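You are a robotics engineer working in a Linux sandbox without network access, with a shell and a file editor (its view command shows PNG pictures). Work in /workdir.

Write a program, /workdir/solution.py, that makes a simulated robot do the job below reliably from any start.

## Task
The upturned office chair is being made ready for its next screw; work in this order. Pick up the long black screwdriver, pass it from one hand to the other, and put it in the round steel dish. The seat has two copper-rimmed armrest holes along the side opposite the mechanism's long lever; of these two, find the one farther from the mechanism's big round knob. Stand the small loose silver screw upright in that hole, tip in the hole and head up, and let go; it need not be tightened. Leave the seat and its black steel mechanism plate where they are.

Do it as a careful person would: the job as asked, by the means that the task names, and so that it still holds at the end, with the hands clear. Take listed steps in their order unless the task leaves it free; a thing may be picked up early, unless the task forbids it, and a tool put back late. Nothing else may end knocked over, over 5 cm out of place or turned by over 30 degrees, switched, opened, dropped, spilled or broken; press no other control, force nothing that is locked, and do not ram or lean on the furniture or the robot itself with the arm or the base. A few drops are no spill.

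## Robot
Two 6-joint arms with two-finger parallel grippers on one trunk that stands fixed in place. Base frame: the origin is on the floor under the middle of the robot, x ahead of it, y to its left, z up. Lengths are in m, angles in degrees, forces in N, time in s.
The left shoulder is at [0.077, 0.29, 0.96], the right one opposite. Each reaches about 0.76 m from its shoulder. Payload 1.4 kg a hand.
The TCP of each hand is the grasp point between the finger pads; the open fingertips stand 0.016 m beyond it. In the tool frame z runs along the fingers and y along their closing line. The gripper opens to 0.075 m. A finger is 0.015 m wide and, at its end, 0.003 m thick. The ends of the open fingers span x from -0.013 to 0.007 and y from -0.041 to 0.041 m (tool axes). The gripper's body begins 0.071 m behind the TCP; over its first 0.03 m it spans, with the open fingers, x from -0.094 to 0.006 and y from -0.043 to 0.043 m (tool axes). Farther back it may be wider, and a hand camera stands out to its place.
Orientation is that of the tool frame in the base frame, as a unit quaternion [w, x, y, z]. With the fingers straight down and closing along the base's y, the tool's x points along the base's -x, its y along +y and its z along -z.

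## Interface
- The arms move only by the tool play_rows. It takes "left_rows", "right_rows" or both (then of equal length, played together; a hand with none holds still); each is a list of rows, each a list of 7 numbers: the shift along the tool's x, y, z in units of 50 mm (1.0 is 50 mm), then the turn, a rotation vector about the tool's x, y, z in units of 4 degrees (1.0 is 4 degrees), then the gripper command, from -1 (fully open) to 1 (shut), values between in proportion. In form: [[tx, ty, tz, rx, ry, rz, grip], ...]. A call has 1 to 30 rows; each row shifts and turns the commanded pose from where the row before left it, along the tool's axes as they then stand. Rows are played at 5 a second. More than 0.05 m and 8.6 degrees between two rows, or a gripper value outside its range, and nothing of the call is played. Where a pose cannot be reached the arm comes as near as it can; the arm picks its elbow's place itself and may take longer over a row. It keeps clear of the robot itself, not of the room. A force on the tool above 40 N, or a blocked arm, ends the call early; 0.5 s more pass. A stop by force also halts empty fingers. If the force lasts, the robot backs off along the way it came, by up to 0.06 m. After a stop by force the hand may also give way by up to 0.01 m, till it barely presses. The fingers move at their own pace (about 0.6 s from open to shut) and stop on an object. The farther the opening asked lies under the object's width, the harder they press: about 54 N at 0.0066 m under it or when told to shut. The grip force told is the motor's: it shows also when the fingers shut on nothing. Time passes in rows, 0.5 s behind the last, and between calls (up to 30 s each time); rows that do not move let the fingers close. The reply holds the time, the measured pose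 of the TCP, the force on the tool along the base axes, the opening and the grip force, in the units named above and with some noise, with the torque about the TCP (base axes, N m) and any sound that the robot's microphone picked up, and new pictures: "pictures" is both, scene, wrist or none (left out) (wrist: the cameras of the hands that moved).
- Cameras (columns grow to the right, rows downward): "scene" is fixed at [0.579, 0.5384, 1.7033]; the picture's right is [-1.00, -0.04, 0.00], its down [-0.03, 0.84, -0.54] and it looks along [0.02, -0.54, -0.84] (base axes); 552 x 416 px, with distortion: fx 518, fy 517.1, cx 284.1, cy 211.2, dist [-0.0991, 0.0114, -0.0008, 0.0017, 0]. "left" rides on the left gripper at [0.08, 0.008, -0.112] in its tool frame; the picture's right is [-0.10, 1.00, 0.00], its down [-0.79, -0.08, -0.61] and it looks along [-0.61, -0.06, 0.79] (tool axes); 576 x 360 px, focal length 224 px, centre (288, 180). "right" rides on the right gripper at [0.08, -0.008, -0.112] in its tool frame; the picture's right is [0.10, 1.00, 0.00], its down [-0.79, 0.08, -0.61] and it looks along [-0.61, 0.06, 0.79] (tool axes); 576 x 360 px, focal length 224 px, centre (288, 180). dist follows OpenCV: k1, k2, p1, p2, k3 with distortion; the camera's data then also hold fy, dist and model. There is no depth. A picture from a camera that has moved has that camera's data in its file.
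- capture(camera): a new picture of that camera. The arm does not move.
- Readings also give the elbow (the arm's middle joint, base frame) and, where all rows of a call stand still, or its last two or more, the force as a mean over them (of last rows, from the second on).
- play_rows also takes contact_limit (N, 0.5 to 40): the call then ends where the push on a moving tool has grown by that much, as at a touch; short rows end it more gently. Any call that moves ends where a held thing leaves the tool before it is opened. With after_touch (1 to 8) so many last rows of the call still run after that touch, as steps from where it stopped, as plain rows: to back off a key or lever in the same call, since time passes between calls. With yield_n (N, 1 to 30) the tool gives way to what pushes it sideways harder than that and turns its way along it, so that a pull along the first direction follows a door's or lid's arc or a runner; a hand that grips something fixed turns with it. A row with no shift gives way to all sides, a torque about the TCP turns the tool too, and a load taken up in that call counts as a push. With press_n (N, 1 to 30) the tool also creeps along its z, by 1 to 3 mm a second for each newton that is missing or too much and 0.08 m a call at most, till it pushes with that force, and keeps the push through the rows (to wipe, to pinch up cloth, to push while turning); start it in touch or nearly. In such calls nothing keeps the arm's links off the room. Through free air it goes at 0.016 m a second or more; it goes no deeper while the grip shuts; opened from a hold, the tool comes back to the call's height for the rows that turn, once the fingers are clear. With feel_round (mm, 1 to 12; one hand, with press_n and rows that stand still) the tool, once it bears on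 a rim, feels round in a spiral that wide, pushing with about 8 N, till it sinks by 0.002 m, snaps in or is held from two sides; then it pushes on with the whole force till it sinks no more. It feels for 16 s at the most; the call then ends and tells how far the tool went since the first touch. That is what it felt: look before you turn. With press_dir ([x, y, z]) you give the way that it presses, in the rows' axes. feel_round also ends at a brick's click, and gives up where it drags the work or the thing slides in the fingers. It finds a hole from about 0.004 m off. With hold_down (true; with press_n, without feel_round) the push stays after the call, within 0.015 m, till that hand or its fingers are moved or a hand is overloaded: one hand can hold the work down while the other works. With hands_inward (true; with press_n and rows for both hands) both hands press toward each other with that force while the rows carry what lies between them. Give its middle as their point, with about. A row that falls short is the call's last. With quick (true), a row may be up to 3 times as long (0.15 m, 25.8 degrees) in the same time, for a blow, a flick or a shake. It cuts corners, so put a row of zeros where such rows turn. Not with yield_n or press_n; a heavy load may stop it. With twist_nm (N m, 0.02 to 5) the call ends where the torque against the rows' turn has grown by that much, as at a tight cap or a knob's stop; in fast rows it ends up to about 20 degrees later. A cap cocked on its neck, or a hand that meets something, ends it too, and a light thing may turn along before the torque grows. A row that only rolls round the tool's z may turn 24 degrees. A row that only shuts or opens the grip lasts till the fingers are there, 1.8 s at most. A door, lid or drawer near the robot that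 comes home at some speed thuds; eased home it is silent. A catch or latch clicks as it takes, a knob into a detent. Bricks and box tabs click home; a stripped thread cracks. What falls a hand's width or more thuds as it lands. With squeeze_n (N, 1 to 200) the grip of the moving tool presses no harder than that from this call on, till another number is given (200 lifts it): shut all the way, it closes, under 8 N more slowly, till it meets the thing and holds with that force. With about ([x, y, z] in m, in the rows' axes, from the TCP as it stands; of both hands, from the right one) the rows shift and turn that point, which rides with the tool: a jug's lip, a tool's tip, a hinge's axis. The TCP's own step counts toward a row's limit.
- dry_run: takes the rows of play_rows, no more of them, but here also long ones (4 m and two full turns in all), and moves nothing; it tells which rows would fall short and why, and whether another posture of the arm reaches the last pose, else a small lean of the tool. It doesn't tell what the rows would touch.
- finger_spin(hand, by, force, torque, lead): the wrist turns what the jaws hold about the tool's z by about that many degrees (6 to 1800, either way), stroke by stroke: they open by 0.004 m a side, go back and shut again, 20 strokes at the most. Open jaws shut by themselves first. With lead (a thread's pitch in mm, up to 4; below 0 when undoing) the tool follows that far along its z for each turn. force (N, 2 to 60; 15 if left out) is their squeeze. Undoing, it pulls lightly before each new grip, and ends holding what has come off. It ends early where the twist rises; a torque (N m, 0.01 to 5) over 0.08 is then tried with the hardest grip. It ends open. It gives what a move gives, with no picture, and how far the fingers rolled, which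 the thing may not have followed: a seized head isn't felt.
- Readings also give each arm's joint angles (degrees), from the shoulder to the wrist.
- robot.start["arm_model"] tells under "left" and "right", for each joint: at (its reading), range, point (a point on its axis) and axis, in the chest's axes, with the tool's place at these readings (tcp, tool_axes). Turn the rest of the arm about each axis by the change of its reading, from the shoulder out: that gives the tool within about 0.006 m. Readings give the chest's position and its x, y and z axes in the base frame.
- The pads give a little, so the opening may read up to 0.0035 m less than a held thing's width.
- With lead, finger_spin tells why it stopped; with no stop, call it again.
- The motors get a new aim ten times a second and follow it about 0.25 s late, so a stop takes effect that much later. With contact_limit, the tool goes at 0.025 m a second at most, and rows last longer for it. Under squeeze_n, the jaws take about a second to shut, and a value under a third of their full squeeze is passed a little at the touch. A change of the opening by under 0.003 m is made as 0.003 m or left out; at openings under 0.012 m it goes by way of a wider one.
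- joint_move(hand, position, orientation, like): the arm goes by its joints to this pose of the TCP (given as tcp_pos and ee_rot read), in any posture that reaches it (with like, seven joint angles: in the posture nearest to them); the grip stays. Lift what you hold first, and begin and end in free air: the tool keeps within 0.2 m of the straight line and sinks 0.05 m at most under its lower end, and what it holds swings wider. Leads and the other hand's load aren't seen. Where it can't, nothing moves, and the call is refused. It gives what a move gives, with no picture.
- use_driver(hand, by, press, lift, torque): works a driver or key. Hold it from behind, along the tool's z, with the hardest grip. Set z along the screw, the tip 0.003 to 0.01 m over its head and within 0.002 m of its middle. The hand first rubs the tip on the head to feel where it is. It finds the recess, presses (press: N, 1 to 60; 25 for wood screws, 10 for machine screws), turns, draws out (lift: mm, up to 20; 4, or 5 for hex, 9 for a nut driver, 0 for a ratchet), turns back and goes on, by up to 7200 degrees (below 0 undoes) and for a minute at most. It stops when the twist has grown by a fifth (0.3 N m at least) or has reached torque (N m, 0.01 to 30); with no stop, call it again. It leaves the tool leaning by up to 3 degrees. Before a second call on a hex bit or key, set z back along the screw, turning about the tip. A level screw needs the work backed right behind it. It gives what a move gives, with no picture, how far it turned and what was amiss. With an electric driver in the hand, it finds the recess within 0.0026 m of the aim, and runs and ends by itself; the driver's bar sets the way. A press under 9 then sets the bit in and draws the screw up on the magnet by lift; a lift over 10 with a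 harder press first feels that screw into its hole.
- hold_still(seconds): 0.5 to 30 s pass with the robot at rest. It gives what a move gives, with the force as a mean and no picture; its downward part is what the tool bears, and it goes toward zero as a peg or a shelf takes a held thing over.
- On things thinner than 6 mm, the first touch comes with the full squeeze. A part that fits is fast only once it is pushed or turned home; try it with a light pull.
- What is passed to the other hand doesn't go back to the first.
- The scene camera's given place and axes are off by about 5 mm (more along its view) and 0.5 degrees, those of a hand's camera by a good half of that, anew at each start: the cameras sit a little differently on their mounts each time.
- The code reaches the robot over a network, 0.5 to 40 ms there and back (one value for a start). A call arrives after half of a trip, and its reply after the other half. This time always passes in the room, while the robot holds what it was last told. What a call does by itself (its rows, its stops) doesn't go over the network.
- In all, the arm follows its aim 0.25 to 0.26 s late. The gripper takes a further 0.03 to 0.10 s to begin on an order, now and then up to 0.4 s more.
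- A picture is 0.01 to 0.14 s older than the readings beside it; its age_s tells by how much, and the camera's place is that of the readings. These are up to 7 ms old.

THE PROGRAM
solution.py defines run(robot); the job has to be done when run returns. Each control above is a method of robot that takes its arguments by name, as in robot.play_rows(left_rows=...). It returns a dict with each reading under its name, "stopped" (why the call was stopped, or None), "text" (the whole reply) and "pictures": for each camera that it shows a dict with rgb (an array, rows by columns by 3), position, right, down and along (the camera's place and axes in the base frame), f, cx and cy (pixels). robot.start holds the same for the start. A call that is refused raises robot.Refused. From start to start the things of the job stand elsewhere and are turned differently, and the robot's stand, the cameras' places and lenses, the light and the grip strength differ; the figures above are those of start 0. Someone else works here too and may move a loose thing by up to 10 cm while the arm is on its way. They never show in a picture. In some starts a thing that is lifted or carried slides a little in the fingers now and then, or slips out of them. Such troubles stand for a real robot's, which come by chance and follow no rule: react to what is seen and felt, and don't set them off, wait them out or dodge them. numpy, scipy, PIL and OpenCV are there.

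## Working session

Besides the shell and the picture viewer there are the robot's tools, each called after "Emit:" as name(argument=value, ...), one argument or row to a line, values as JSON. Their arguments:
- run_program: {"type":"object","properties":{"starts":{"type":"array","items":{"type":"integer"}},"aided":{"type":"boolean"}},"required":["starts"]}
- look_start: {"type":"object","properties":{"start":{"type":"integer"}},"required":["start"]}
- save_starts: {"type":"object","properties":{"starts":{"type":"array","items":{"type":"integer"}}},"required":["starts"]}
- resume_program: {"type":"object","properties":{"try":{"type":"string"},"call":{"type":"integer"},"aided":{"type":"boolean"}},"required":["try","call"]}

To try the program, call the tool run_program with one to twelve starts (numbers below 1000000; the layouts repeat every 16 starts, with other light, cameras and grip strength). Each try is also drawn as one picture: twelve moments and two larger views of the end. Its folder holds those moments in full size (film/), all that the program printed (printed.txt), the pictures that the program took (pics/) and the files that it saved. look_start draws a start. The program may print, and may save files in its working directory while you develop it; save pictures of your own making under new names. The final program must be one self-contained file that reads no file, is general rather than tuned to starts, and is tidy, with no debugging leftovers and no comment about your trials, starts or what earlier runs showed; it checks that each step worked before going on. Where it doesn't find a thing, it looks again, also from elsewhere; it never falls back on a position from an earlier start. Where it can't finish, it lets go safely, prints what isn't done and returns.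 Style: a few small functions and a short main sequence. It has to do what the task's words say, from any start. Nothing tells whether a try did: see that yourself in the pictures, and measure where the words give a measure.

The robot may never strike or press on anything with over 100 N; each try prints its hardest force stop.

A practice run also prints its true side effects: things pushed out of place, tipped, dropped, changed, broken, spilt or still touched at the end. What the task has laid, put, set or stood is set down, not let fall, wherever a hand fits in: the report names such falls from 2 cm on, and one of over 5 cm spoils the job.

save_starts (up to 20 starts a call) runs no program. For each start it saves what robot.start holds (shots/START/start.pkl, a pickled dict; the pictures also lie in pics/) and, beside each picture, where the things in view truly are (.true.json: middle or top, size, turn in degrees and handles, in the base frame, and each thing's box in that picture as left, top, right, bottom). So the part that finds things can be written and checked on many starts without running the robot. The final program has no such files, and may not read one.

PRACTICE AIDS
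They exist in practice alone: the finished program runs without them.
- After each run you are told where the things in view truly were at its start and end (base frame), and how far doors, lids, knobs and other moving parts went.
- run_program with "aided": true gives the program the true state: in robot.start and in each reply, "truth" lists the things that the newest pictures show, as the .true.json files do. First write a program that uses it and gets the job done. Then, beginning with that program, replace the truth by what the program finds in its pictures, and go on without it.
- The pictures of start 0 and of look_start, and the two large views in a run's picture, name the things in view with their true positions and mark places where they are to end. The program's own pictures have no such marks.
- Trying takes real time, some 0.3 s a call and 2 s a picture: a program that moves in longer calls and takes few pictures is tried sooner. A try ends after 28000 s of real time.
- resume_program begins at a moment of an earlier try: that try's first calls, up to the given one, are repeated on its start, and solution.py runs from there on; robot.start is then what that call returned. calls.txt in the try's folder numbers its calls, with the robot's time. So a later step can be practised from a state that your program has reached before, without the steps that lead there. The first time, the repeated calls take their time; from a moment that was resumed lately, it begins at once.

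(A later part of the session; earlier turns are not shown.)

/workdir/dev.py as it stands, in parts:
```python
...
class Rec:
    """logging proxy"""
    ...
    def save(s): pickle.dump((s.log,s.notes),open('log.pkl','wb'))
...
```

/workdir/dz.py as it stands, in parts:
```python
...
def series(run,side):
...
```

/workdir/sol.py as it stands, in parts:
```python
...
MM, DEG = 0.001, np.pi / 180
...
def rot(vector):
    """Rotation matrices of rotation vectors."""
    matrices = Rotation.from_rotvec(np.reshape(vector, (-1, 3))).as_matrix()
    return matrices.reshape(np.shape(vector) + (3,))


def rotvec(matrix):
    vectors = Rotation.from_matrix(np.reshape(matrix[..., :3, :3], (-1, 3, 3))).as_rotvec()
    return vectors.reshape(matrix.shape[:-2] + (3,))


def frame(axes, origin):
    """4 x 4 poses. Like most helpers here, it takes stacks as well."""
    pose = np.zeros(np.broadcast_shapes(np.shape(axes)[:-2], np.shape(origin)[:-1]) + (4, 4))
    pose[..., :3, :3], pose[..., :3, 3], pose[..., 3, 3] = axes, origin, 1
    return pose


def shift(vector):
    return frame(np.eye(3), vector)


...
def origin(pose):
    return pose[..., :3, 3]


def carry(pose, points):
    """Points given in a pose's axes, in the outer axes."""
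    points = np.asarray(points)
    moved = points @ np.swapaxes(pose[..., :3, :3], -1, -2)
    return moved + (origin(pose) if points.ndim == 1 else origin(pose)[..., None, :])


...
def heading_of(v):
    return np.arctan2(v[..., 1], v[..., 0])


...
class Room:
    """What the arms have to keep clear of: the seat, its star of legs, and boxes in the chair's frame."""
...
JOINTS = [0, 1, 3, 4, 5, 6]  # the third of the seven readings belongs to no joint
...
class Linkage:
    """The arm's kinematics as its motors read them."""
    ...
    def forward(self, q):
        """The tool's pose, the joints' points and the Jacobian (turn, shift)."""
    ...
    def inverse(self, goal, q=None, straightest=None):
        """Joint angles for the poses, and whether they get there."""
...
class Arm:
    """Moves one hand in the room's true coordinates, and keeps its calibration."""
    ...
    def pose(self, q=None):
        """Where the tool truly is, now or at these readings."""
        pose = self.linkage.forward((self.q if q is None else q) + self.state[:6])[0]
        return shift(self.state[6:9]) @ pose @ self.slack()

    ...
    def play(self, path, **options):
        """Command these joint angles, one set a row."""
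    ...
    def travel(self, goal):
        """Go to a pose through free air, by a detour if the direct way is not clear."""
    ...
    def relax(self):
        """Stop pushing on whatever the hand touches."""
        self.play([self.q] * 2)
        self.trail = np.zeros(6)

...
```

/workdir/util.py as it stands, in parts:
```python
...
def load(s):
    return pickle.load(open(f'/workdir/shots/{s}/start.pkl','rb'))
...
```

View /workdir/viz/m.png

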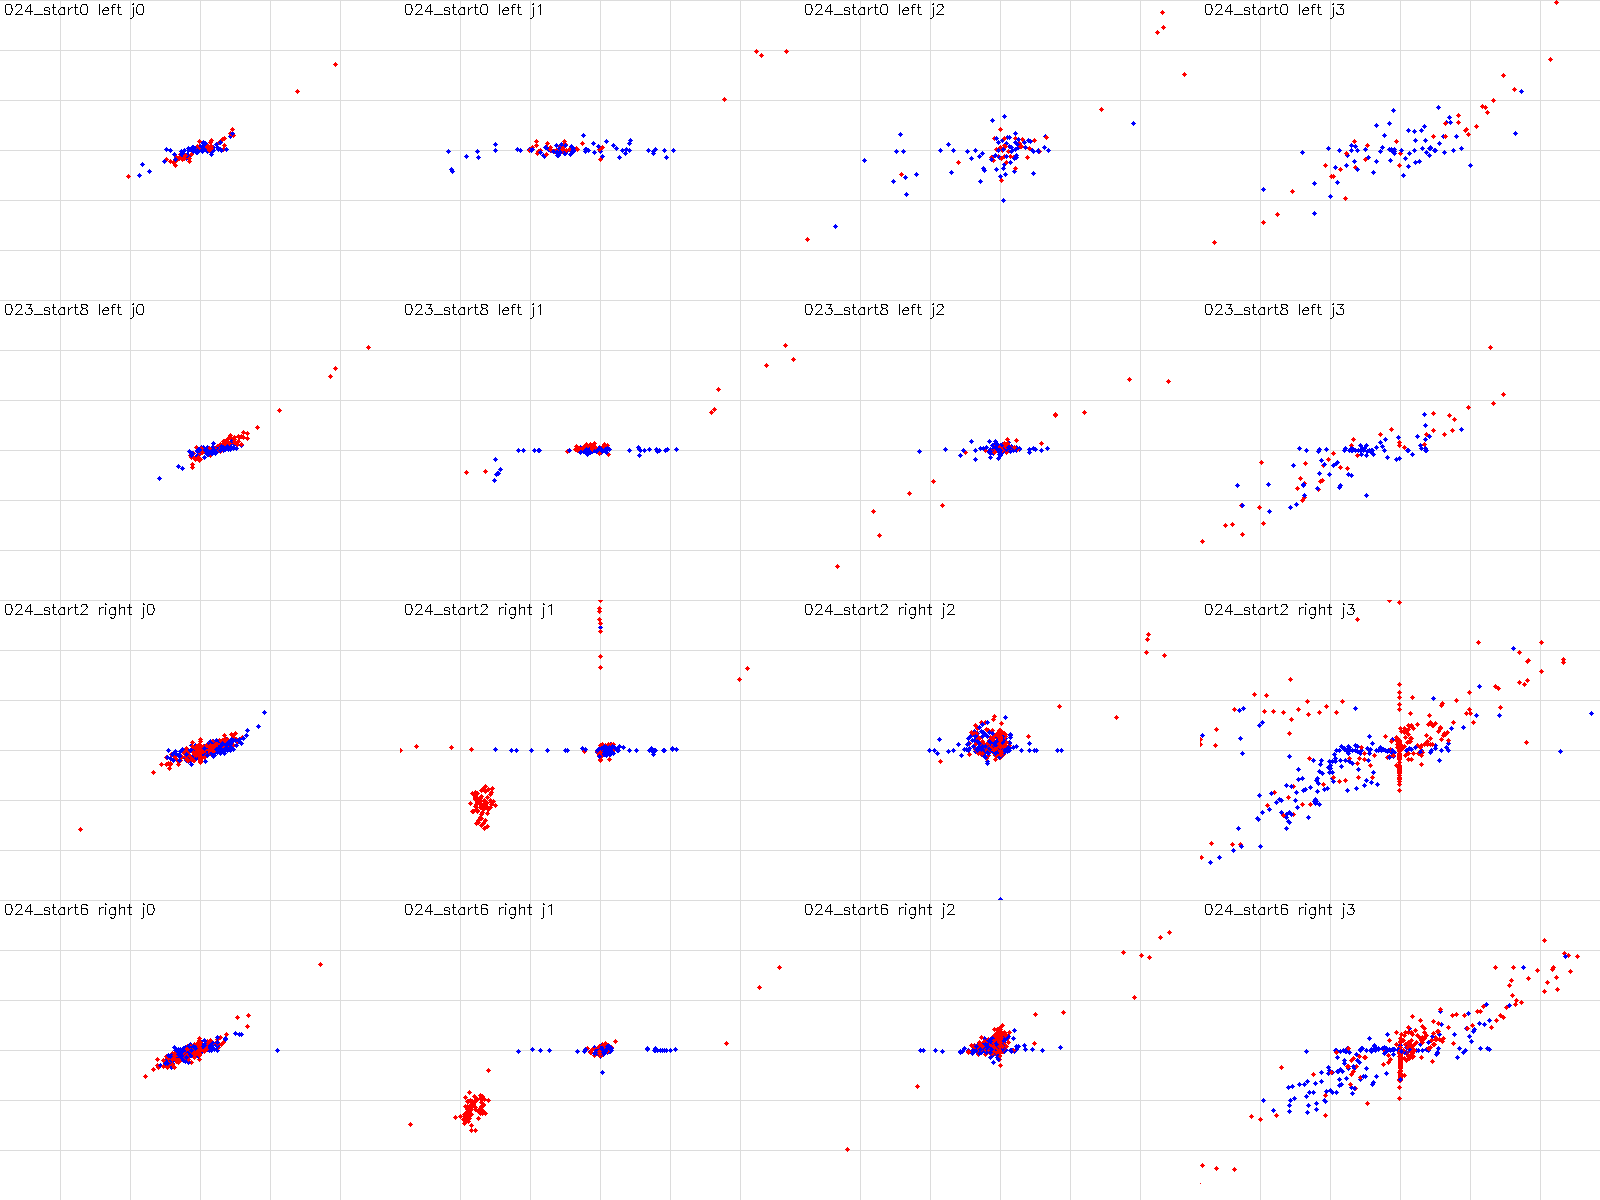

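```bash
cd /workdir && cat > solution.py <<'E'
import sys; sys.path.insert(0,'/workdir')
import dev, sol
from sol import *
def run(robot):
    robot=dev.Rec(robot)
    room=Room(robot); L,R=Arm(robot,'left',room),Arm(robot,'right',room); L.other,R.other=R,L
    out=open('notes.txt','w')
    a=R
    for elbow in (42,60):
        q0=np.radians([-35,58-(elbow-42)*.5,elbow,25-(elbow-42)*.5,90,0])
        a.travel(a.pose(q0)); a.relax(); a.relax()
        def test(name,steps,n):
            Z=[];M=[]
            z0=origin(a.reading)[2]; m0=a.motors.copy()
            for s in steps:
                a.play(list(np.linspace(a.aim_q,a.aim_q+np.radians(s),n+1)[1:]))
                Z.append((origin(a.reading)[2]-z0)*1000); M.append((a.motors-m0)/DEG)
            M=np.array(M)
            print(elbow,name,n,'z',np.array(Z),'\n      sh',M[:,1],'el',M[:,2],'wr',M[:,3],file=out,flush=True)
            a.relax()
        E=np.eye(6); alt=np.array([1,-1,-1,1]*2)[:,None]
        test('zero',np.zeros((6,6)),3)
        test('tiny',alt*E[0]*0.002,3)
        test('tiny',alt*E[0]*0.002,1)
        test('sh.5',alt*E[1]*0.5,2)
        test('sh.5',alt*E[1]*0.5,10)
        test('wr',np.tile(E[3]*0.25,(8,1)),2)
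        test('wr',np.tile(-E[3]*0.25,(8,1)),10)
        test('el',np.tile(E[2]*0.2,(8,1)),2)
        test('el',np.tile(-E[2]*0.2,(8,1)),10)
    robot.save()
E
```

```text
(no output)
```

Emit:
run_program(
  starts=[2],
  aided=true,
)

```text
start 2: the program ran to its end; ended at 238 s after 164 calls; force stops 0; side effects: none; picture: runs/025_start2/film.png
truly, at the start (base frame, m): black screwdriver middle [0.651, -0.23, 0.831], turned -84.0 degrees; screw dish middle [0.726, 0.078, 0.772], turned 82.0 degrees; loose screw middle [0.679, -0.084, 0.83], turned -67.0 degrees; chair seat middle [0.793, -0.28, 0.788], turned -90.0 degrees; chair mechanism middle [0.786, -0.269, 0.84], turned -90.0 degrees; castor socket middle [0.438, -0.216, 1.229], turned to -0.0 degrees (shut 0.0, open 360.0)
truly, at the end (base frame, m): black screwdriver middle [0.651, -0.23, 0.831], turned -84.0 degrees; screw dish middle [0.726, 0.078, 0.772], turned 82.0 degrees; loose screw middle [0.679, -0.084, 0.83], turned -67.0 degrees; chair seat middle [0.793, -0.28, 0.788], turned -90.0 degrees; chair mechanism middle [0.786, -0.269, 0.84], turned -90.0 degrees; tilt tension knob middle [0.783, -0.347, 0.912], turned to 720.0 degrees (shut 0.0, open 1800.0); castor socket middle [0.438, -0.216, 1.229], turned to -0.0 degrees (shut 0.0, open 360.0); tilt housing middle [0.785, -0.288, 0.877], turned to -0.0 degrees (shut 0.0, open 12.0)
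truly, parts that move: castor socket turns from 0 (shut) to 360 (open) degrees: -0 at the start, -0 to -0 on the way, -0 at the end; tilt tension knob turns from 0 (shut) to 1800 (open) degrees: 720 at the start, 720 to 720 on the way, 720 at the end; tilt housing turns from 0 (shut) to 12 (open) degrees: -0 at the start, -0 to -0 on the way, -0 at the end
SHORT ['row 1 (row 1: the arm is stretched; short by 0.016 m and 3.0 degrees)']
```

```bash
cd /workdir && cat runs/025_start2/notes.txt
```

```text
42 zero 3 z [0.1 0.2 0.2 0.3 0.3 0.4] 
      sh [0. 0. 0. 0. 0. 0.] el [ 0.   0.   0.  -0.1 -0.1 -0.1] wr [0. 0. 0. 0. 0. 0.]
42 tiny 3 z [0.  0.  0.1 0.1 0.1 0.2 0.2 0.2] 
      sh [0. 0. 0. 0. 0. 0. 0. 0.] el [0. 0. 0. 0. 0. 0. 0. 0.] wr [0. 0. 0. 0. 0. 0. 0. 0.]
42 tiny 1 z [0.1 0.1 0.1 0.2 0.2 0.3 0.3 0.3] 
      sh [0. 0. 0. 0. 0. 0. 0. 0.] el [ 0.   0.  -0.1 -0.1 -0.1 -0.1 -0.1 -0.1] wr [0. 0. 0. 0. 0. 0. 0. 0.]
42 sh.5 2 z [-0.7  0.9  2.9 -1.1  0.2  0.   2.1  2.1] 
      sh [0.1 0.1 0.  0.1 0.1 0.1 0.1 0.1] el [ 0.1 -0.2 -0.4  0.1 -0.1 -0.1 -0.4 -0.4] wr [-0.1  0.2  0.  -0.2  0.1  0.1  0.1  0. ]
42 sh.5 10 z [-4.5 -0.7 -0.3 -0.6 -6.6 -0.2  1.1 -4.5] 
      sh [0. 0. 0. 0. 0. 0. 0. 0.] el [ 0.8  0.1  0.1  0.1  1.  -0.1 -0.2  0.8] wr [-0.6 -0.1 -0.1  0.  -0.4  0.1  0.  -0.6]
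42 wr 2 z [ 0.2 -0.1  0.4  0.6 -1.1 -2.4 -5.4 -8.5] 
      sh [0.  0.  0.  0.  0.  0.1 0.1 0.1] el [ 0.   0.  -0.5 -0.6 -0.5 -0.3  0.2  0.5] wr [0.1 0.1 1.  1.1 1.6 1.4 1.2 1.4]
42 wr 10 z [4.  3.8 5.9 6.  3.7 3.7 8.7 8.3] 
      sh [-0.1  0.   0.   0.   0.   0.   0.   0. ] el [-0.6 -0.5 -0.8 -0.8 -0.2 -0.1 -0.8 -0.8] wr [ 0.3  0.1  0.   0.  -0.9 -0.9 -0.8 -0.7]
42 el 2 z [ -0.3  -8.5  -8.2  -9.4 -11.4 -13.4 -14.5 -20.2] 
      sh [0.1 0.1 0.1 0.1 0.1 0.1 0.1 0.1] el [0.1 1.3 1.2 1.2 1.7 1.9 2.1 2.9] wr [-0.1 -0.4 -0.4  0.  -0.4 -0.3 -0.5 -0.7]
42 el 10 z [ 4.2  7.3  9.4 13.7 15.3 16.4 18.  16.9] 
      sh [0.  0.  0.  0.3 0.8 1.2 1.6 1.6] el [-0.8 -1.3 -1.6 -2.9 -4.1 -5.  -6.  -5.6] wr [0.6 0.9 0.8 1.4 1.9 2.3 2.8 2.1]
60 zero 3 z [-0.2 -0.2 -0.3 -0.3 -0.4 -0.4] 
      sh [0. 0. 0. 0. 0. 0.] el [0. 0. 0. 0. 0. 0.] wr [0. 0. 0. 0. 0. 0.]
60 tiny 3 z [-0.1 -0.1 -0.1 -0.1 -0.2 -0.2 -0.2 -0.2] 
      sh [0. 0. 0. 0. 0. 0. 0. 0.] el [0. 0. 0. 0. 0. 0. 0. 0.] wr [0. 0. 0. 0. 0. 0. 0. 0.]
60 tiny 1 z [0. 0. 0. 0. 0. 0. 0. 0.] 
      sh [0. 0. 0. 0. 0. 0. 0. 0.] el [ 0.   0.   0.  -0.1 -0.1 -0.1 -0.1 -0.1] wr [0. 0. 0. 0. 0. 0. 0. 0.]
60 sh.5 2 z [-3.2 -4.1 -4.5 -6.2 -6.7 -4.9 -1.4 -6.9] 
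      sh [0.2 0.2 0.3 0.3 0.5 0.5 0.4 0.5] el [ 0.   0.   0.1  0.5  0.1 -0.3 -0.8 -0.1] wr [ 0.   0.1  0.1 -0.4  0.   0.2  0.7  0.2]
60 sh.5 10 z [-11.9  -9.3  -2.2  -8.2 -16.8 -12.1  -2.3 -14.3] 
      sh [1.  1.5 1.4 1.7 1.9 2.  1.9 1.9] el [-0.1 -1.4 -2.6 -2.4 -1.1 -1.9 -3.6 -1.5] wr [0.7 1.1 1.9 2.3 1.1 1.4 2.5 1.5]
60 wr 2 z [  0.1  -5.   -5.4  -5.5  -3.6  -9.7 -12.6  -7.7] 
      sh [1.  1.2 1.1 1.1 1.2 1.4 1.4 1.4] el [-2.2 -1.7 -1.6 -1.6 -2.5 -1.9 -1.6 -2.7] wr [1.3 1.4 1.5 1.5 2.7 2.8 2.7 3.7]
60 wr 10 z [  0.1   2.7  -8.5  -9.   -7.5  -7.   -8.1 -16. ] 
      sh [-0.6 -0.5  1.4  1.2  1.1  1.5  2.6  3.5] el [ 1.6  0.8 -1.3 -0.6 -0.5 -1.4 -3.2 -3.5] wr [-1.4 -0.9  0.8  0.  -0.2 -0.1  0.8  0.9]
60 el 2 z [ 2.3  9.5 18.  19.8 17.8  5.3  5.5  0.5] 
      sh [-1.1 -2.8 -2.  -3.1 -4.5 -1.6 -1.9 -3.2] el [1.8 4.1 1.1 3.  6.1 1.9 2.8 6.2] wr [-0.8 -2.5 -1.  -2.1 -3.3 -0.2 -1.  -2.7]
60 el 10 z [ 2.4  9.7  5.4  6.5  6.1  9.6 11.2 11. ] 
      sh [-1.5 -3.  -4.4 -4.6 -4.9 -6.6 -6.8 -7.3] el [ 2.6  4.7  8.1  8.4  9.  12.1 12.1 13.1] wr [-1.4 -2.9 -4.7 -4.7 -5.  -7.  -6.9 -7.5]
```

```bash
cd /workdir && python3 - <<'E'
from dz import *
np.set_printoptions(precision=2,suppress=True,linewidth=220)
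S=series('025_start2','right')
for s in S:
    if s[0] in (1,2,3) or 28<=s[0]<=46 or 66<=s[0]<=92: print(s[0],s[1],'m',s[5][1:4],'q',s[3][1:4],'aim',s[4][1:4])
log,_=pickle.load(open('runs/025_start2/log.pkl','rb'))
for i,(n,k,o) in enumerate(log):
    if 'reach' in o['text'] and i: print(i,o['text'][-400:])
st=log[0][2]; print({k:np.round(v,3).tolist() for k,v in st['arm_model']['right'].items()})
E
```

```text
1 19 m [57.4 42.  25.6] q [57.35 42.07 25.57] aim [58. 42. 25.]
2 2 m [57.4 41.8 25.6] q [57.31 41.96 25.55] aim [57.35 42.07 25.57]
3 2 m [57.3 41.9 25.7] q [57.38 41.79 25.8 ] aim [57.31 41.96 25.55]
28 2 m [57.3 41.7 25.8] q [57.37 41.68 25.77] aim [57.41 41.6  25.8 ]
29 2 m [57.4 41.8 25.7] q [57.52 41.46 25.98] aim [57.91 41.6  25.8 ]
30 2 m [57.4 41.5 26. ] q [57.52 41.1  26.35] aim [57.41 41.6  25.8 ]
31 2 m [57.3 41.3 25.8] q [57.46 41.05 26.04] aim [56.91 41.6  25.8 ]
32 2 m [57.4 41.8 25.6] q [57.39 41.9  25.53] aim [57.41 41.6  25.8 ]
33 2 m [57.4 41.6 25.9] q [57.2  41.94 25.69] aim [57.91 41.6  25.8 ]
34 2 m [57.4 41.6 25.9] q [57.25 41.89 25.69] aim [57.41 41.6  25.8 ]
35 2 m [57.4 41.3 25.9] q [57.29 41.54 25.71] aim [56.91 41.6  25.8 ]
36 2 m [57.4 41.3 25.8] q [57.29 41.54 25.73] aim [57.41 41.6  25.8 ]
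37 2 m [57.4 41.4 25.9] q [57.18 41.81 25.55] aim [57.29 41.54 25.73]
38 10 m [57.4 42.2 25.3] q [57.5  41.99 25.4 ] aim [57.79 41.54 25.73]
39 10 m [57.4 41.5 25.8] q [57.31 41.65 25.69] aim [57.29 41.54 25.73]
40 10 m [57.4 41.5 25.8] q [57.34 41.48 25.86] aim [56.79 41.54 25.73]
41 10 m [57.4 41.5 25.9] q [57.28 41.67 25.74] aim [57.29 41.54 25.73]
42 10 m [57.4 42.4 25.5] q [57.46 42.26 25.6 ] aim [57.79 41.54 25.73]
43 10 m [57.4 41.3 26. ] q [57.41 41.32 25.98] aim [57.29 41.54 25.73]
44 10 m [57.4 41.2 25.9] q [57.39 41.16 25.98] aim [56.79 41.54 25.73]
45 10 m [57.4 42.2 25.3] q [57.49 41.99 25.45] aim [57.29 41.54 25.73]
46 2 m [57.4 42.4 25.3] q [57.45 42.28 25.46] aim [57.49 41.99 25.45]
66 2 m [57.5 42.9 26.5] q [57.51 42.81 26.55] aim [57.51 42.58 25.92]
67 2 m [57.5 42.8 26.5] q [57.58 42.6  26.69] aim [57.51 42.78 25.92]
68 2 m [57.5 42.8 26.9] q [57.42 43.03 26.67] aim [57.51 42.98 25.92]
69 2 m [57.5 43.3 26.5] q [57.36 43.6  26.16] aim [57.51 43.18 25.92]
70 2 m [57.5 43.5 26.6] q [57.48 43.47 26.7 ] aim [57.51 43.38 25.92]
71 2 m [57.5 43.7 26.4] q [57.58 43.54 26.54] aim [57.51 43.58 25.92]
72 2 m [57.5 44.5 26.2] q [57.57 44.42 26.32] aim [57.51 43.78 25.92]
73 2 m [57.5 44.5 26.6] q [57.52 44.5  26.55] aim [57.57 44.42 26.32]
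74 10 m [57.5 43.7 27.2] q [57.57 43.56 27.28] aim [57.57 44.22 26.32]
75 10 m [57.5 43.2 27.5] q [57.59 42.97 27.63] aim [57.57 44.02 26.32]
76 10 m [57.5 42.9 27.4] q [57.47 42.97 27.34] aim [57.57 43.82 26.32]
77 10 m [57.8 41.6 28. ] q [57.86 41.5  28.05] aim [57.57 43.62 26.32]
78 10 m [58.3 40.4 28.5] q [58.15 40.78 28.19] aim [57.57 43.42 26.32]
79 10 m [58.7 39.5 28.9] q [58.66 39.57 28.89] aim [57.57 43.22 26.32]
80 10 m [59.1 38.5 29.4] q [59.09 38.47 29.41] aim [57.57 43.02 26.32]
81 10 m [59.1 38.9 28.7] q [59.12 38.86 28.72] aim [57.57 42.82 26.32]
82 2 m [60.5 34.6 31.1] q [60.54 34.55 31.07] aim [59.12 38.86 28.72]
83 3 m [51.2 56.6 18.6] q [51.16 56.63 18.58] aim [49. 60. 16.]
84 2 m [51.4 54.7 19.9] q [51.38 54.72 19.91] aim [51.16 56.63 18.58]
85 2 m [52.2 51.5 22.1] q [52.18 51.49 22.1 ] aim [51.38 54.72 19.91]
86 3 m [52.2 51.5 22.1] q [52.18 51.54 22.06] aim [51.38 54.72 19.91]
87 3 m [52.2 51.5 22.1] q [52.18 51.54 22.06] aim [51.38 54.72 19.91]
88 3 m [52.2 51.5 22.1] q [52.18 51.56 22.04] aim [51.38 54.72 19.91]
89 3 m [52.2 51.5 22.1] q [52.18 51.56 22.04] aim [51.38 54.72 19.91]
90 3 m [52.2 51.5 22.1] q [52.18 51.58 22.01] aim [51.38 54.72 19.91]
91 3 m [52.2 51.5 22.1] q [52.21 51.53 22.04] aim [51.38 54.72 19.91]
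92 2 m [53.1 48.3 24.1] q [53.15 48.13 24.35] aim [52.21 51.53 22.04]
146 right_joint angles: [-35.2, 70.2, 0.0, 13.6, 45.1, 90.0, -0.3]
right_elbow: [0.2801, -0.4549, 1.0489]
right hand out of reach, approached as far as the arm can: row 1 (row 1: the arm is stretched; short by 0.016 m and 3.0 degrees)
right joints allow a turn about the tool's z of: [120.0, -120.0]
chest position: [-0.0001, -0.0001, 0.96]
chest axes: [[1.0, 0.0, 0.0], [0.0, 1.0, 0.0], [0.0, 0.0, 1.0]]Traceback (most recent call last):
  File "<stdin>", line 9, in <module>
    return _wrapfunc(a, 'round', decimals=decimals, out=out)
    return _wrapit(obj, method, *args, **kwds)
    result = getattr(arr, method)(*args, **kwds)
numpy._core._exceptions._UFuncOutputCastingError: Cannot cast ufunc 'multiply' output from dtype('float64') to dtype('bool') with casting rule 'same_kind'
```

```bash
cd /workdir && sed -n 76,78p runs/025_start2/calls.txt | cut -c1-400; python3 - <<'E'
import pickle,numpy as np
from sol import *
np.set_printoptions(precision=2,suppress=True,linewidth=220)
def test(run,side,f):
    log,_=pickle.load(open(f'runs/{run}/log.pkl','rb'))
    st=log[0][2]; lk=Linkage(st['arm_model'][side],st['chest position'])
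    def rd(o):
        w,x,y,z=o[side+'_ee_rot']; return frame(Rotation.from_quat([x,y,z,w]).as_matrix(),o[side+'_tcp_pos'])
    res={}
    for name,g in f.items():
        aim=rd(st); E=[]
        for i,(n,k,o) in enumerate(log[1:145],1):
            if side+'_rows' not in k: continue
            for r in k[side+'_rows']:
                r=g(np.array(r)); aim=aim@frame(rot(r[3:6]*4*DEG),r[:3]*0.05)
            if o['stopped']: aim=rd(o)
            m=np.radians(o[side+'_joint angles'])[JOINTS]
            E.append((lk.inverse(aim,m,2*DEG)[0]-m)/DEG)
        print(run,name,np.sqrt((np.array(E)**2).mean(0)))
def dead(t,a):
    def g(r):
        r=r.copy()
        if norm(r[:3])*50<t: r[:3]=0
        if norm(r[3:6])*4<a: r[3:6]=0
        return r
    return g
F={'exact':lambda r:r,'2':lambda r:r.round(2),'3':lambda r:r.round(3),'dead.1':dead(0.1,0),'dead rot .05':dead(0,0.05)}
test('025_start2','right',F); test('024_start0','left',F)
E
```

```text
76 107.5 s play_rows
77 110.1 s play_rows
78 112.6 s play_rows
025_start2 exact [0.05 1.79 3.98 2.36 0.07 0.07]
025_start2 2 [ 0.16  5.45 13.88  8.82  0.16  0.09]
025_start2 3 [0.05 2.3  4.7  2.51 0.07 0.07]
025_start2 dead.1 [0.05 1.79 3.98 2.36 0.07 0.07]
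025_start2 dead rot .05 [ 0.05  5.17 10.35  7.82  0.06  0.07]
024_start0 exact [0.18 0.82 0.56 0.69 0.19 0.12]
024_start0 2 [0.17 1.13 2.07 1.45 0.31 0.24]
024_start0 3 [0.17 0.85 0.57 0.67 0.19 0.12]
024_start0 dead.1 [0.18 0.82 0.56 0.69 0.19 0.12]
024_start0 dead rot .05 [0.17 0.81 0.57 0.7  0.21 0.12]
```

```bash
cd /workdir && python3 - <<'E'
import pickle,numpy as np
from sol import *
np.set_printoptions(precision=2,suppress=True,linewidth=220)
log,_=pickle.load(open(f'runs/025_start2/log.pkl','rb')); side='right'
st=log[0][2]; lk=Linkage(st['arm_model'][side],st['chest position'])
def rd(o):
    w,x,y,z=o[side+'_ee_rot']; return frame(Rotation.from_quat([x,y,z,w]).as_matrix(),o[side+'_tcp_pos'])
aim=rd(st); t=0
for i,(n,k,o) in enumerate(log[1:146],1):
    R=np.array(k[side+'_rows'])
    for r in R: aim=aim@frame(rot(r[3:6]*4*DEG),r[:3]*0.05)
    m=np.radians(o[side+'_joint angles'])[JOINTS]
    def reach(p):
        q=lk.inverse(p,m,2*DEG)[0]; P=lk.forward(q)[1]; return norm(P[3]-P[1])*1000
    if 72<=i<=85 or 108<=i<=145: print(i,len(R),'row mm',R[0,:3]*50,'deg %.3f'%(R[0,4]*4),'err',origin(inv(aim)@rd(o))*1000,'pitch %.2f'%(rotvec(inv(aim)@rd(o))[1]/DEG),'radial %.1f'%(reach(rd(o))-reach(aim)),'dt %.1f'%(o['t']-t))
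    t=o['t']
E
```

```text
72 2 row mm [0.76 0.01 0.2 ] deg 0.100 err [ 7.14 -0.31  1.34] pitch 1.11 radial -0.8 dt 1.1
73 2 row mm [ 7.14 -0.31  1.34] deg 1.106 err [ 1.13 -0.04 -0.31] pitch 0.26 radial -0.1 dt 1.0
74 10 row mm [-0.15 -0.   -0.04] deg -0.020 err [-0.96  0.29 -2.11] pitch 0.30 radial 0.8 dt 2.5
75 10 row mm [-0.15 -0.   -0.04] deg -0.020 err [-2.3   0.24 -3.09] pitch 0.27 radial 1.2 dt 2.5
76 10 row mm [-0.15 -0.   -0.04] deg -0.020 err [-3.05  0.07 -3.19] pitch 0.06 radial 1.0 dt 2.5
77 10 row mm [-0.15 -0.   -0.04] deg -0.020 err [-6.07  0.23 -3.94] pitch -0.11 radial 2.4 dt 2.6
78 10 row mm [-0.15 -0.   -0.04] deg -0.020 err [-6.74  0.4  -3.31] pitch -0.20 radial 2.9 dt 2.5
79 10 row mm [-0.15 -0.   -0.04] deg -0.020 err [-6.68  0.46 -2.79] pitch 0.00 radial 3.9 dt 2.6
80 10 row mm [-0.15 -0.   -0.04] deg -0.020 err [-7.17  0.32 -2.36] pitch 0.05 radial 4.8 dt 2.5
81 10 row mm [-0.15 -0.   -0.04] deg -0.020 err [-5.45  0.5  -0.38] pitch -0.02 radial 4.2 dt 2.5
82 2 row mm [-5.45  0.5  -0.38] deg -0.021 err [-8.82 -0.16 -2.39] pitch -0.54 radial 3.9 dt 1.2
83 3 row mm [ 7.58  2.13 -8.52] deg -1.275 err [ 3.71 -1.58  5.77] pitch 1.37 radial 5.7 dt 1.4
84 2 row mm [ 3.71 -1.58  5.77] deg 1.371 err [-7.41 -0.34 -2.76] pitch -0.35 radial 3.1 dt 0.9
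85 2 row mm [-7.41 -0.34 -2.76] deg -0.355 err [-8.85 -0.11 -2.45] pitch -0.24 radial 4.9 dt 0.9
108 1 row mm [ 0.   -0.02  0.  ] deg 0.000 err [-8.74 -0.18 -2.23] pitch -0.52 radial 4.0 dt 0.7
109 1 row mm [-0.    0.02 -0.  ] deg -0.000 err [-8.78 -0.14 -2.16] pitch -0.52 radial 4.1 dt 0.8
110 2 row mm [-8.78 -0.14 -2.16] deg -0.519 err [-9.76  0.03 -2.46] pitch -0.44 radial 5.0 dt 0.9
111 2 row mm [2.27 0.01 1.6 ] deg 0.250 err [-11.78  -1.17  -3.72] pitch -0.65 radial 5.2 dt 0.9
112 2 row mm [-2.26 -0.01 -1.61] deg -0.250 err [-6.07  0.01 -0.58] pitch 0.13 radial 5.2 dt 1.0
113 2 row mm [-2.26 -0.01 -1.61] deg -0.250 err [-1.22  0.19  2.91] pitch 0.63 radial 5.1 dt 0.9
114 2 row mm [2.27 0.01 1.6 ] deg 0.250 err [-4.74  0.12  1.17] pitch -0.00 radial 4.6 dt 0.9
115 2 row mm [2.27 0.01 1.6 ] deg 0.250 err [-8.6   0.75 -2.18] pitch -0.23 radial 5.0 dt 1.0
116 2 row mm [-2.26 -0.01 -1.61] deg -0.250 err [-5.74  0.28  0.33] pitch 0.10 radial 5.3 dt 0.9
117 2 row mm [-2.26 -0.01 -1.61] deg -0.250 err [-4.08  0.43  1.6 ] pitch 0.47 radial 6.1 dt 1.0
118 2 row mm [2.27 0.01 1.6 ] deg 0.250 err [-3.91  0.06  1.22] pitch 0.27 radial 5.0 dt 0.9
119 2 row mm [-3.91  0.06  1.22] deg 0.275 err [-10.23  -0.42  -3.21] pitch -0.86 radial 3.4 dt 0.9
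120 10 row mm [0.45 0.   0.33] deg 0.050 err [-4.31  0.28 -0.67] pitch 0.13 radial 3.7 dt 2.6
121 10 row mm [-0.45 -0.   -0.33] deg -0.050 err [-2.84  0.22  2.44] pitch 0.24 radial 4.7 dt 2.5
122 10 row mm [-0.45 -0.   -0.33] deg -0.050 err [-4.07 -0.07  1.6 ] pitch 0.32 radial 5.5 dt 2.5
123 10 row mm [0.45 0.   0.33] deg 0.050 err [-3.01  0.07  0.78] pitch 0.63 radial 5.4 dt 2.6
124 10 row mm [0.45 0.   0.33] deg 0.050 err [-0.71  0.26  2.72] pitch 0.58 radial 4.4 dt 2.5
125 10 row mm [-0.45 -0.   -0.33] deg -0.050 err [-0.75  0.1   4.33] pitch 0.54 radial 5.1 dt 2.5
126 10 row mm [-0.45 -0.   -0.33] deg -0.050 err [-4.41 -0.27  2.28] pitch 0.35 radial 6.3 dt 2.6
127 10 row mm [0.45 0.   0.33] deg 0.050 err [ 1.9  -0.06  4.41] pitch 0.92 radial 4.5 dt 2.5
128 2 row mm [ 1.9  -0.06  4.41] deg 0.923 err [-8.37 -0.29 -2.29] pitch -0.57 radial 3.6 dt 0.9
129 2 row mm [ 0.52  0.   -0.1 ] deg 0.125 err [-9.78  0.05 -1.8 ] pitch -0.64 radial 4.8 dt 1.0
130 2 row mm [ 0.52  0.   -0.1 ] deg 0.125 err [-5.99  0.29  0.4 ] pitch -0.22 radial 4.4 dt 0.9
131 2 row mm [ 0.52  0.   -0.1 ] deg 0.125 err [-6.34  0.32  0.29] pitch -0.21 radial 4.7 dt 0.9
132 2 row mm [ 0.52  0.   -0.1 ] deg 0.125 err [-7.26  0.26  0.45] pitch -0.48 radial 4.5 dt 1.0
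133 2 row mm [ 0.52  0.   -0.1 ] deg 0.125 err [-8.86 -0.12 -1.8 ] pitch -0.34 radial 5.2 dt 0.9
134 2 row mm [ 0.52  0.   -0.1 ] deg 0.125 err [-4.    0.14  0.71] pitch 0.20 radial 4.6 dt 0.9
135 2 row mm [ 0.52  0.   -0.1 ] deg 0.125 err [-2.43  0.24  2.23] pitch 0.29 radial 4.4 dt 1.1
136 2 row mm [ 0.52  0.   -0.1 ] deg 0.125 err [-6.75  0.17 -1.37] pitch 0.04 radial 5.3 dt 0.9
137 2 row mm [-6.75  0.17 -1.37] deg 0.041 err [-6.13  0.51 -1.44] pitch -0.15 radial 4.0 dt 1.0
138 10 row mm [-0.1  -0.    0.02] deg -0.025 err [-6.17 -0.06 -0.39] pitch -0.43 radial 3.4 dt 2.6
139 10 row mm [-0.1  -0.    0.02] deg -0.025 err [-7.08 -0.18 -2.28] pitch -0.21 radial 4.1 dt 2.5
140 10 row mm [-0.1  -0.    0.02] deg -0.025 err [3.74 0.06 3.22] pitch 1.41 radial 4.1 dt 2.6
141 10 row mm [-0.1  -0.    0.02] deg -0.025 err [4.54 0.09 4.17] pitch 1.37 radial 3.8 dt 2.5
142 10 row mm [-0.1  -0.    0.02] deg -0.025 err [ 3.99 -0.03  3.61] pitch 1.35 radial 3.9 dt 2.5
143 10 row mm [-0.1  -0.    0.02] deg -0.025 err [ 4.15 -0.18  3.77] pitch 1.35 radial 3.9 dt 2.6
144 10 row mm [-0.1  -0.    0.02] deg -0.025 err [ 5.89 -0.16  4.5 ] pitch 1.75 radial 4.1 dt 2.5
145 10 row mm [-0.1  -0.    0.02] deg -0.025 err [13.18 -0.09  9.14] pitch 2.53 radial 2.6 dt 2.6
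```

```bash
cd /workdir && cat > rad.py <<'E'
import pickle,sys,numpy as np,cv2
from sol import *
np.set_printoptions(precision=1,suppress=True,linewidth=220)
def radial(run,side):
    log,_=pickle.load(open(f'runs/{run}/log.pkl','rb'))
    st=log[0][2]; lk=Linkage(st['arm_model'][side],st['chest position'])
    def rd(o):
        w,x,y,z=o[side+'_ee_rot']; return frame(Rotation.from_quat([x,y,z,w]).as_matrix(),o[side+'_tcp_pos'])
    aim=rd(st); out=[]
    for i,(n,k,o) in enumerate(log[1:],1):
        if side+'_rows' not in k: continue
        R=np.array(k[side+'_rows'])
        for r in R: aim=aim@frame(rot(r[3:6]*4*DEG),r[:3]*0.05)
        if o['stopped']: aim=rd(o)
        m=np.radians(o[side+'_joint angles'])[JOINTS]
        qa=lk.inverse(aim,m,2*DEG)[0]; q=lk.inverse(rd(o),m,2*DEG)[0]
        def reach(q):
            P=lk.forward(q)[1]; return norm(P[3]-P[1])*1000
        out.append((i,reach(q)-reach(qa),m[2]/DEG,(q[0]-qa[0])/DEG*10))
    return np.array(out)
ims=[]
for run,side in [a.split(':') for a in sys.argv[1:]]:
    A=radial(run,side); im=np.full((200,1500,3),255,np.uint8); k=1500/len(A)
    for g in range(-10,11,5): cv2.line(im,(0,100-g*8),(1500,100-g*8),(210,)*3)
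    for j,(i,r,e,y) in enumerate(A):
        cv2.circle(im,(int(j*k),int(100-r*8)),2,(0,0,255),-1); cv2.circle(im,(int(j*k),int(200-e*2)),1,(255,0,0),-1); cv2.circle(im,(int(j*k),int(100-y*8)),1,(0,160,0),-1)
    cv2.putText(im,f'{run} {side} {len(A)}',(3,14),0,0.5,(0,0,0)); ims.append(im)
cv2.imwrite('viz/m.png',np.vstack(ims))
E
python3 rad.py 024_start0:left 023_start8:left 024_start6:right 022_start14:right 025_start2:right
```

```text
(no output)
```

View /workdir/viz/m.png

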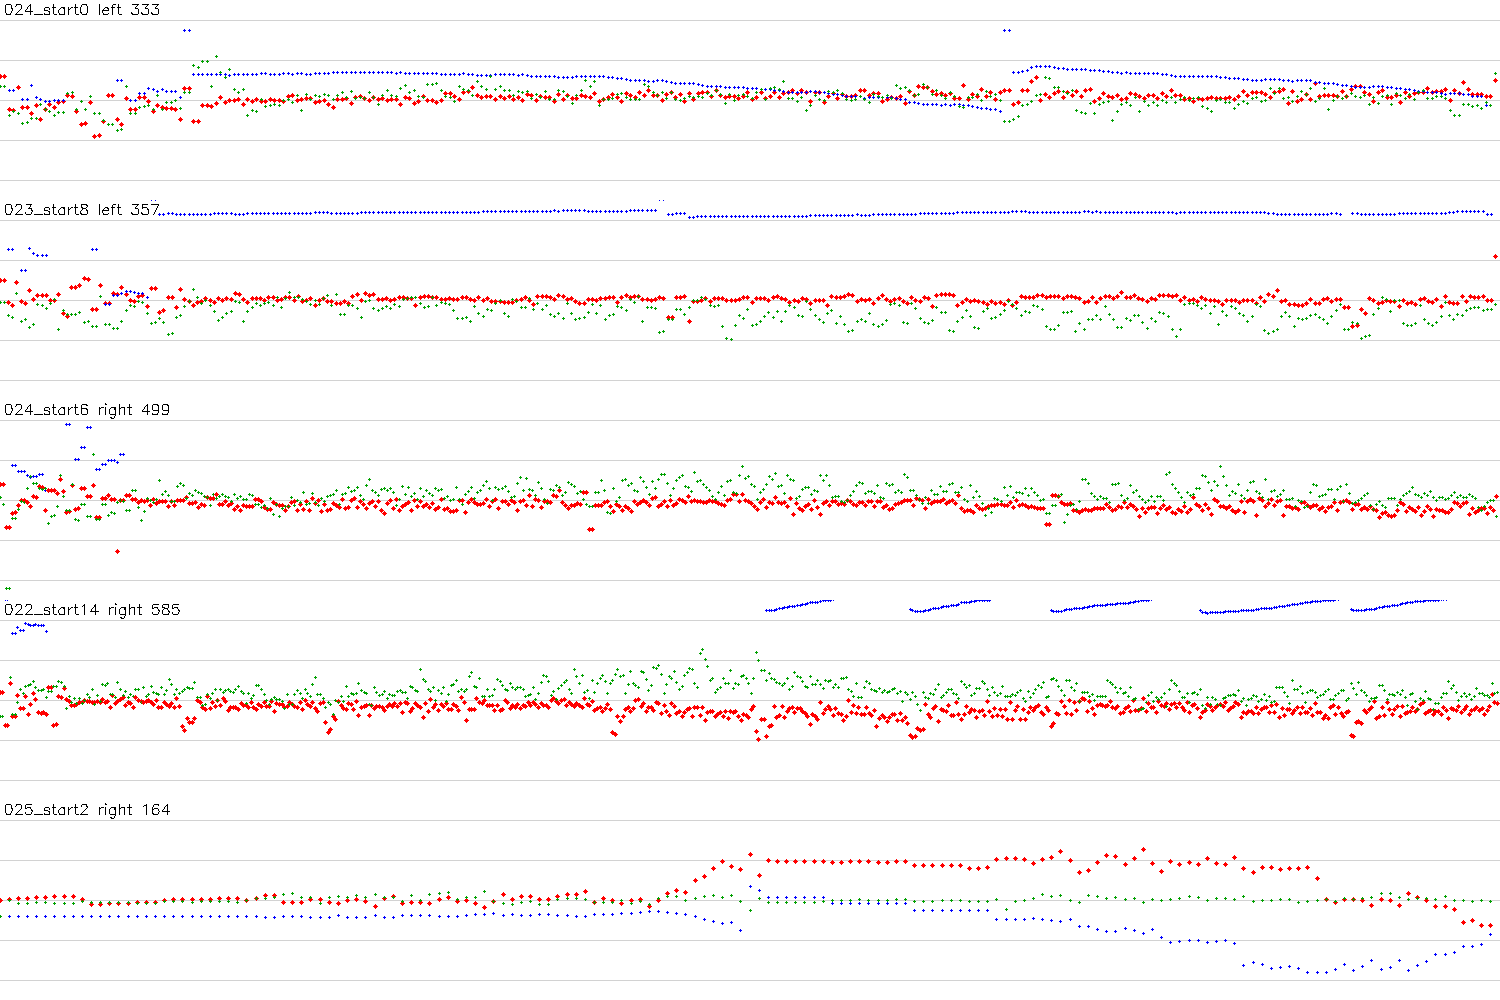

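```bash
cd /workdir && cat > qz.py <<'E'
import pickle,sys,numpy as np
from sol import *
np.set_printoptions(precision=2,suppress=True,linewidth=220)
def load(run,side,last=9999):
    log,_=pickle.load(open(f'runs/{run}/log.pkl','rb'))
    st=log[0][2]; lk=Linkage(st['arm_model'][side],st['chest position'])
    def rd(o):
        w,x,y,z=o[side+'_ee_rot']; return frame(Rotation.from_quat([x,y,z,w]).as_matrix(),o[side+'_tcp_pos'])
    C=[(np.array(k[side+'_rows']),rd(o),o['stopped']) for n,k,o in log[1:last] if side+'_rows' in k]
    w=origin(inv(lk.tool)@shift(lk.points[3]))
    return rd(st),C,lk.points[1],w
def score(D,g):
    aim,C,sh,w=D; R=g(np.concatenate([c[0] for c in C])); S=frame(rot(R[:,3:6]*4*DEG),R[:,:3]*0.05); i=0; E=[]
    for r,p,stop in C:
        for s in S[i:i+len(r)]: aim=aim@s
        i+=len(r)
        if stop: aim=p
        a,b=carry(aim,w)-sh,carry(p,w)-sh
        E.append([(norm(a)-norm(b))*1000,(heading_of(a)-heading_of(b))*500,*(rotvec(inv(aim)@p)/DEG)])
    return np.array(E)
if __name__=='__main__':
    Ds=[load('025_start2','right',145),load('022_start14','right'),load('024_start6','right')]
    def q(t,a):
        def g(R):
            R=R.copy()
            if t: R[:,:3]=(R[:,:3]/t).round()*t
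            if a: R[:,3:6]=(R[:,3:6]/a).round()*a
            return R
        return g
    for t,a in [(0,0),(.001,0),(.002,0),(.004,0),(.005,0),(1/255,0),(1/127,0),(.01,0),(0,.001),(0,.005),(0,.01),(0,.0025),(0,.025)]:
        print('%.4f %.4f'%(t,a),*[np.sqrt((score(D,q(t,a))**2).mean(0)) for D in Ds])
E
python3 qz.py
```

```text
0.0000 0.0000 [3.16 0.45 0.05 0.45 0.07] [1.47 1.91 0.29 0.97 0.21] [1.   1.47 0.27 1.07 0.15]
0.0010 0.0000 [4.11 0.45 0.05 0.45 0.07] [2.04 2.19 0.29 0.97 0.21] [0.85 1.78 0.27 1.07 0.15]
0.0020 0.0000 [0.88 0.51 0.05 0.45 0.07] [0.99 1.37 0.29 0.97 0.21] [0.97 1.48 0.27 1.07 0.15]
0.0040 0.0000 [3.94 0.56 0.05 0.45 0.07] [2.53 7.39 0.29 0.97 0.21] [1.01 3.19 0.27 1.07 0.15]
0.0050 0.0000 [2.76 0.67 0.05 0.45 0.07] [1.67 8.06 0.29 0.97 0.21] [ 2.78 12.73  0.27  1.07  0.15]
0.0039 0.0000 [4.39 0.97 0.05 0.45 0.07] [1.63 5.58 0.29 0.97 0.21] [1.86 4.67 0.27 1.07 0.15]
0.0079 0.0000 [10.77  1.56  0.05  0.45  0.07] [2.34 3.4  0.29 0.97 0.21] [3.02 4.05 0.27 1.07 0.15]
0.0100 0.0000 [15.77  1.47  0.05  0.45  0.07] [5.41 5.55 0.29 0.97 0.21] [3.86 9.67 0.27 1.07 0.15]
0.0000 0.0010 [2.99 0.45 0.05 0.44 0.08] [1.61 1.92 0.29 0.98 0.21] [1.07 1.47 0.27 1.08 0.15]
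0.0000 0.0050 [2.21 0.45 0.05 0.46 0.07] [1.94 2.   0.3  1.01 0.25] [0.95 2.   0.29 1.06 0.17]
0.0000 0.0100 [3.82 0.57 0.07 0.82 0.09] [3.17 3.54 0.44 1.12 1.94] [0.99 6.75 1.05 1.05 0.74]
0.0000 0.0025 [2.31 0.45 0.05 0.45 0.08] [1.62 1.85 0.29 0.98 0.22] [0.78 1.8  0.25 1.05 0.19]
0.0000 0.0250 [6.4  0.77 0.11 2.12 0.18] [3.79 7.25 2.12 1.41 2.73] [ 5.91 18.27  2.28  1.93  1.98]
```

```bash
cd /workdir && python3 - <<'E'
from qz import *
Ds=[load('025_start2','right',145),load('022_start14','right'),load('024_start6','right'),load('023_start8','left')]
def q(t,a):
    def g(R):
        R=R.copy()
        if t: R[:,:3]=(R[:,:3]/t).round()*t
        if a: R[:,3:6]=(R[:,3:6]/a).round()*a
        return R
    return g
for a in [0,1e-4/DEG/4,1e-3/DEG/4,.001,.002,.0025,.005,.0125]:
    print('%.5f'%(a),*[score(D,q(.002,a)).std(0)[[0,1,2,4]] for D in Ds])
E=score(Ds[0],q(.002,.0025)); print(E[:,0].round(1))
E
```

```text
0.00000 [0.73 0.45 0.05 0.07] [0.85 1.35 0.28 0.21] [0.81 1.36 0.26 0.15] [0.68 1.38 0.19 0.18]
0.00143 [0.62 0.44 0.05 0.07] [0.86 1.51 0.3  0.21] [0.81 1.45 0.25 0.15] [0.68 1.34 0.19 0.18]
0.01432 [7.07 0.47 0.06 0.08] [1.67 2.13 0.53 1.15] [1.74 1.73 0.32 0.62] [1.82 3.06 0.62 0.63]
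0.00100 [0.64 0.44 0.05 0.07] [0.85 1.34 0.28 0.21] [0.85 1.39 0.26 0.15] [0.66 1.42 0.19 0.18]
0.00200 [0.68 0.45 0.05 0.07] [0.84 1.4  0.3  0.22] [0.77 1.43 0.26 0.16] [0.69 1.39 0.19 0.2 ]
0.00250 [0.51 0.45 0.05 0.07] [0.84 1.34 0.29 0.21] [0.74 1.39 0.24 0.17] [0.66 1.35 0.19 0.17]
0.00500 [0.51 0.45 0.05 0.07] [0.95 1.45 0.3  0.23] [0.89 1.7  0.29 0.17] [0.71 1.43 0.19 0.19]
0.01250 [6.06 0.51 0.07 0.08] [1.67 2.13 0.55 1.39] [1.48 1.82 0.34 0.49] [1.84 2.37 0.47 0.54]
[ 0.1 -0.1 -0.2 -0.2 -0.3 -0.3 -0.4 -0.4 -0.4 -0.1  0.5  0.5  0.5  0.5  0.4  0.3  0.3  0.3  0.   0.   0.  -0.  -0.1 -0.1 -0.1 -0.1 -0.2  0.1 -0.  -0.5 -0.6  0.4  0.5  0.4 -0.1  0.   0.3  0.2  0.2  0.3  0.2  0.5 -0.2
 -0.   0.6  0.4  0.3  0.4 -0.  -0.3  0.2  0.   0.5  0.9  0.3 -0.7  0.1 -0.3 -0.2  0.2  0.3 -0.1 -0.4 -0.4 -0.8  0.5 -0.1  0.1  0.5 -0.  -0.2  0.5 -0.2 -0.4 -0.2  0.7 -0.1  0.  -0.4 -0.6  0.7  1.  -0.9  1.8 -0.   0.
  0.   0.1  0.1  0.1  0.   0.2  0.2  0.1  0.1  0.1  0.2  0.2  0.1  0.1  0.7  0.7  0.7  0.6  0.6  0.6  1.   1.   0.9 -0.  -0.3 -0.2  0.   0.5 -0.1 -0.2 -0.9  0.1  1.7  0.8  0.4  0.1 -0.3  0.1 -0.  -0.7  0.6  1.5  0.3
  0.7  0.4  0.5 -0.2  0.4  0.6 -0.2  1.   1.7  1.   1.   1.4  1.4  1.5  1. ]
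```

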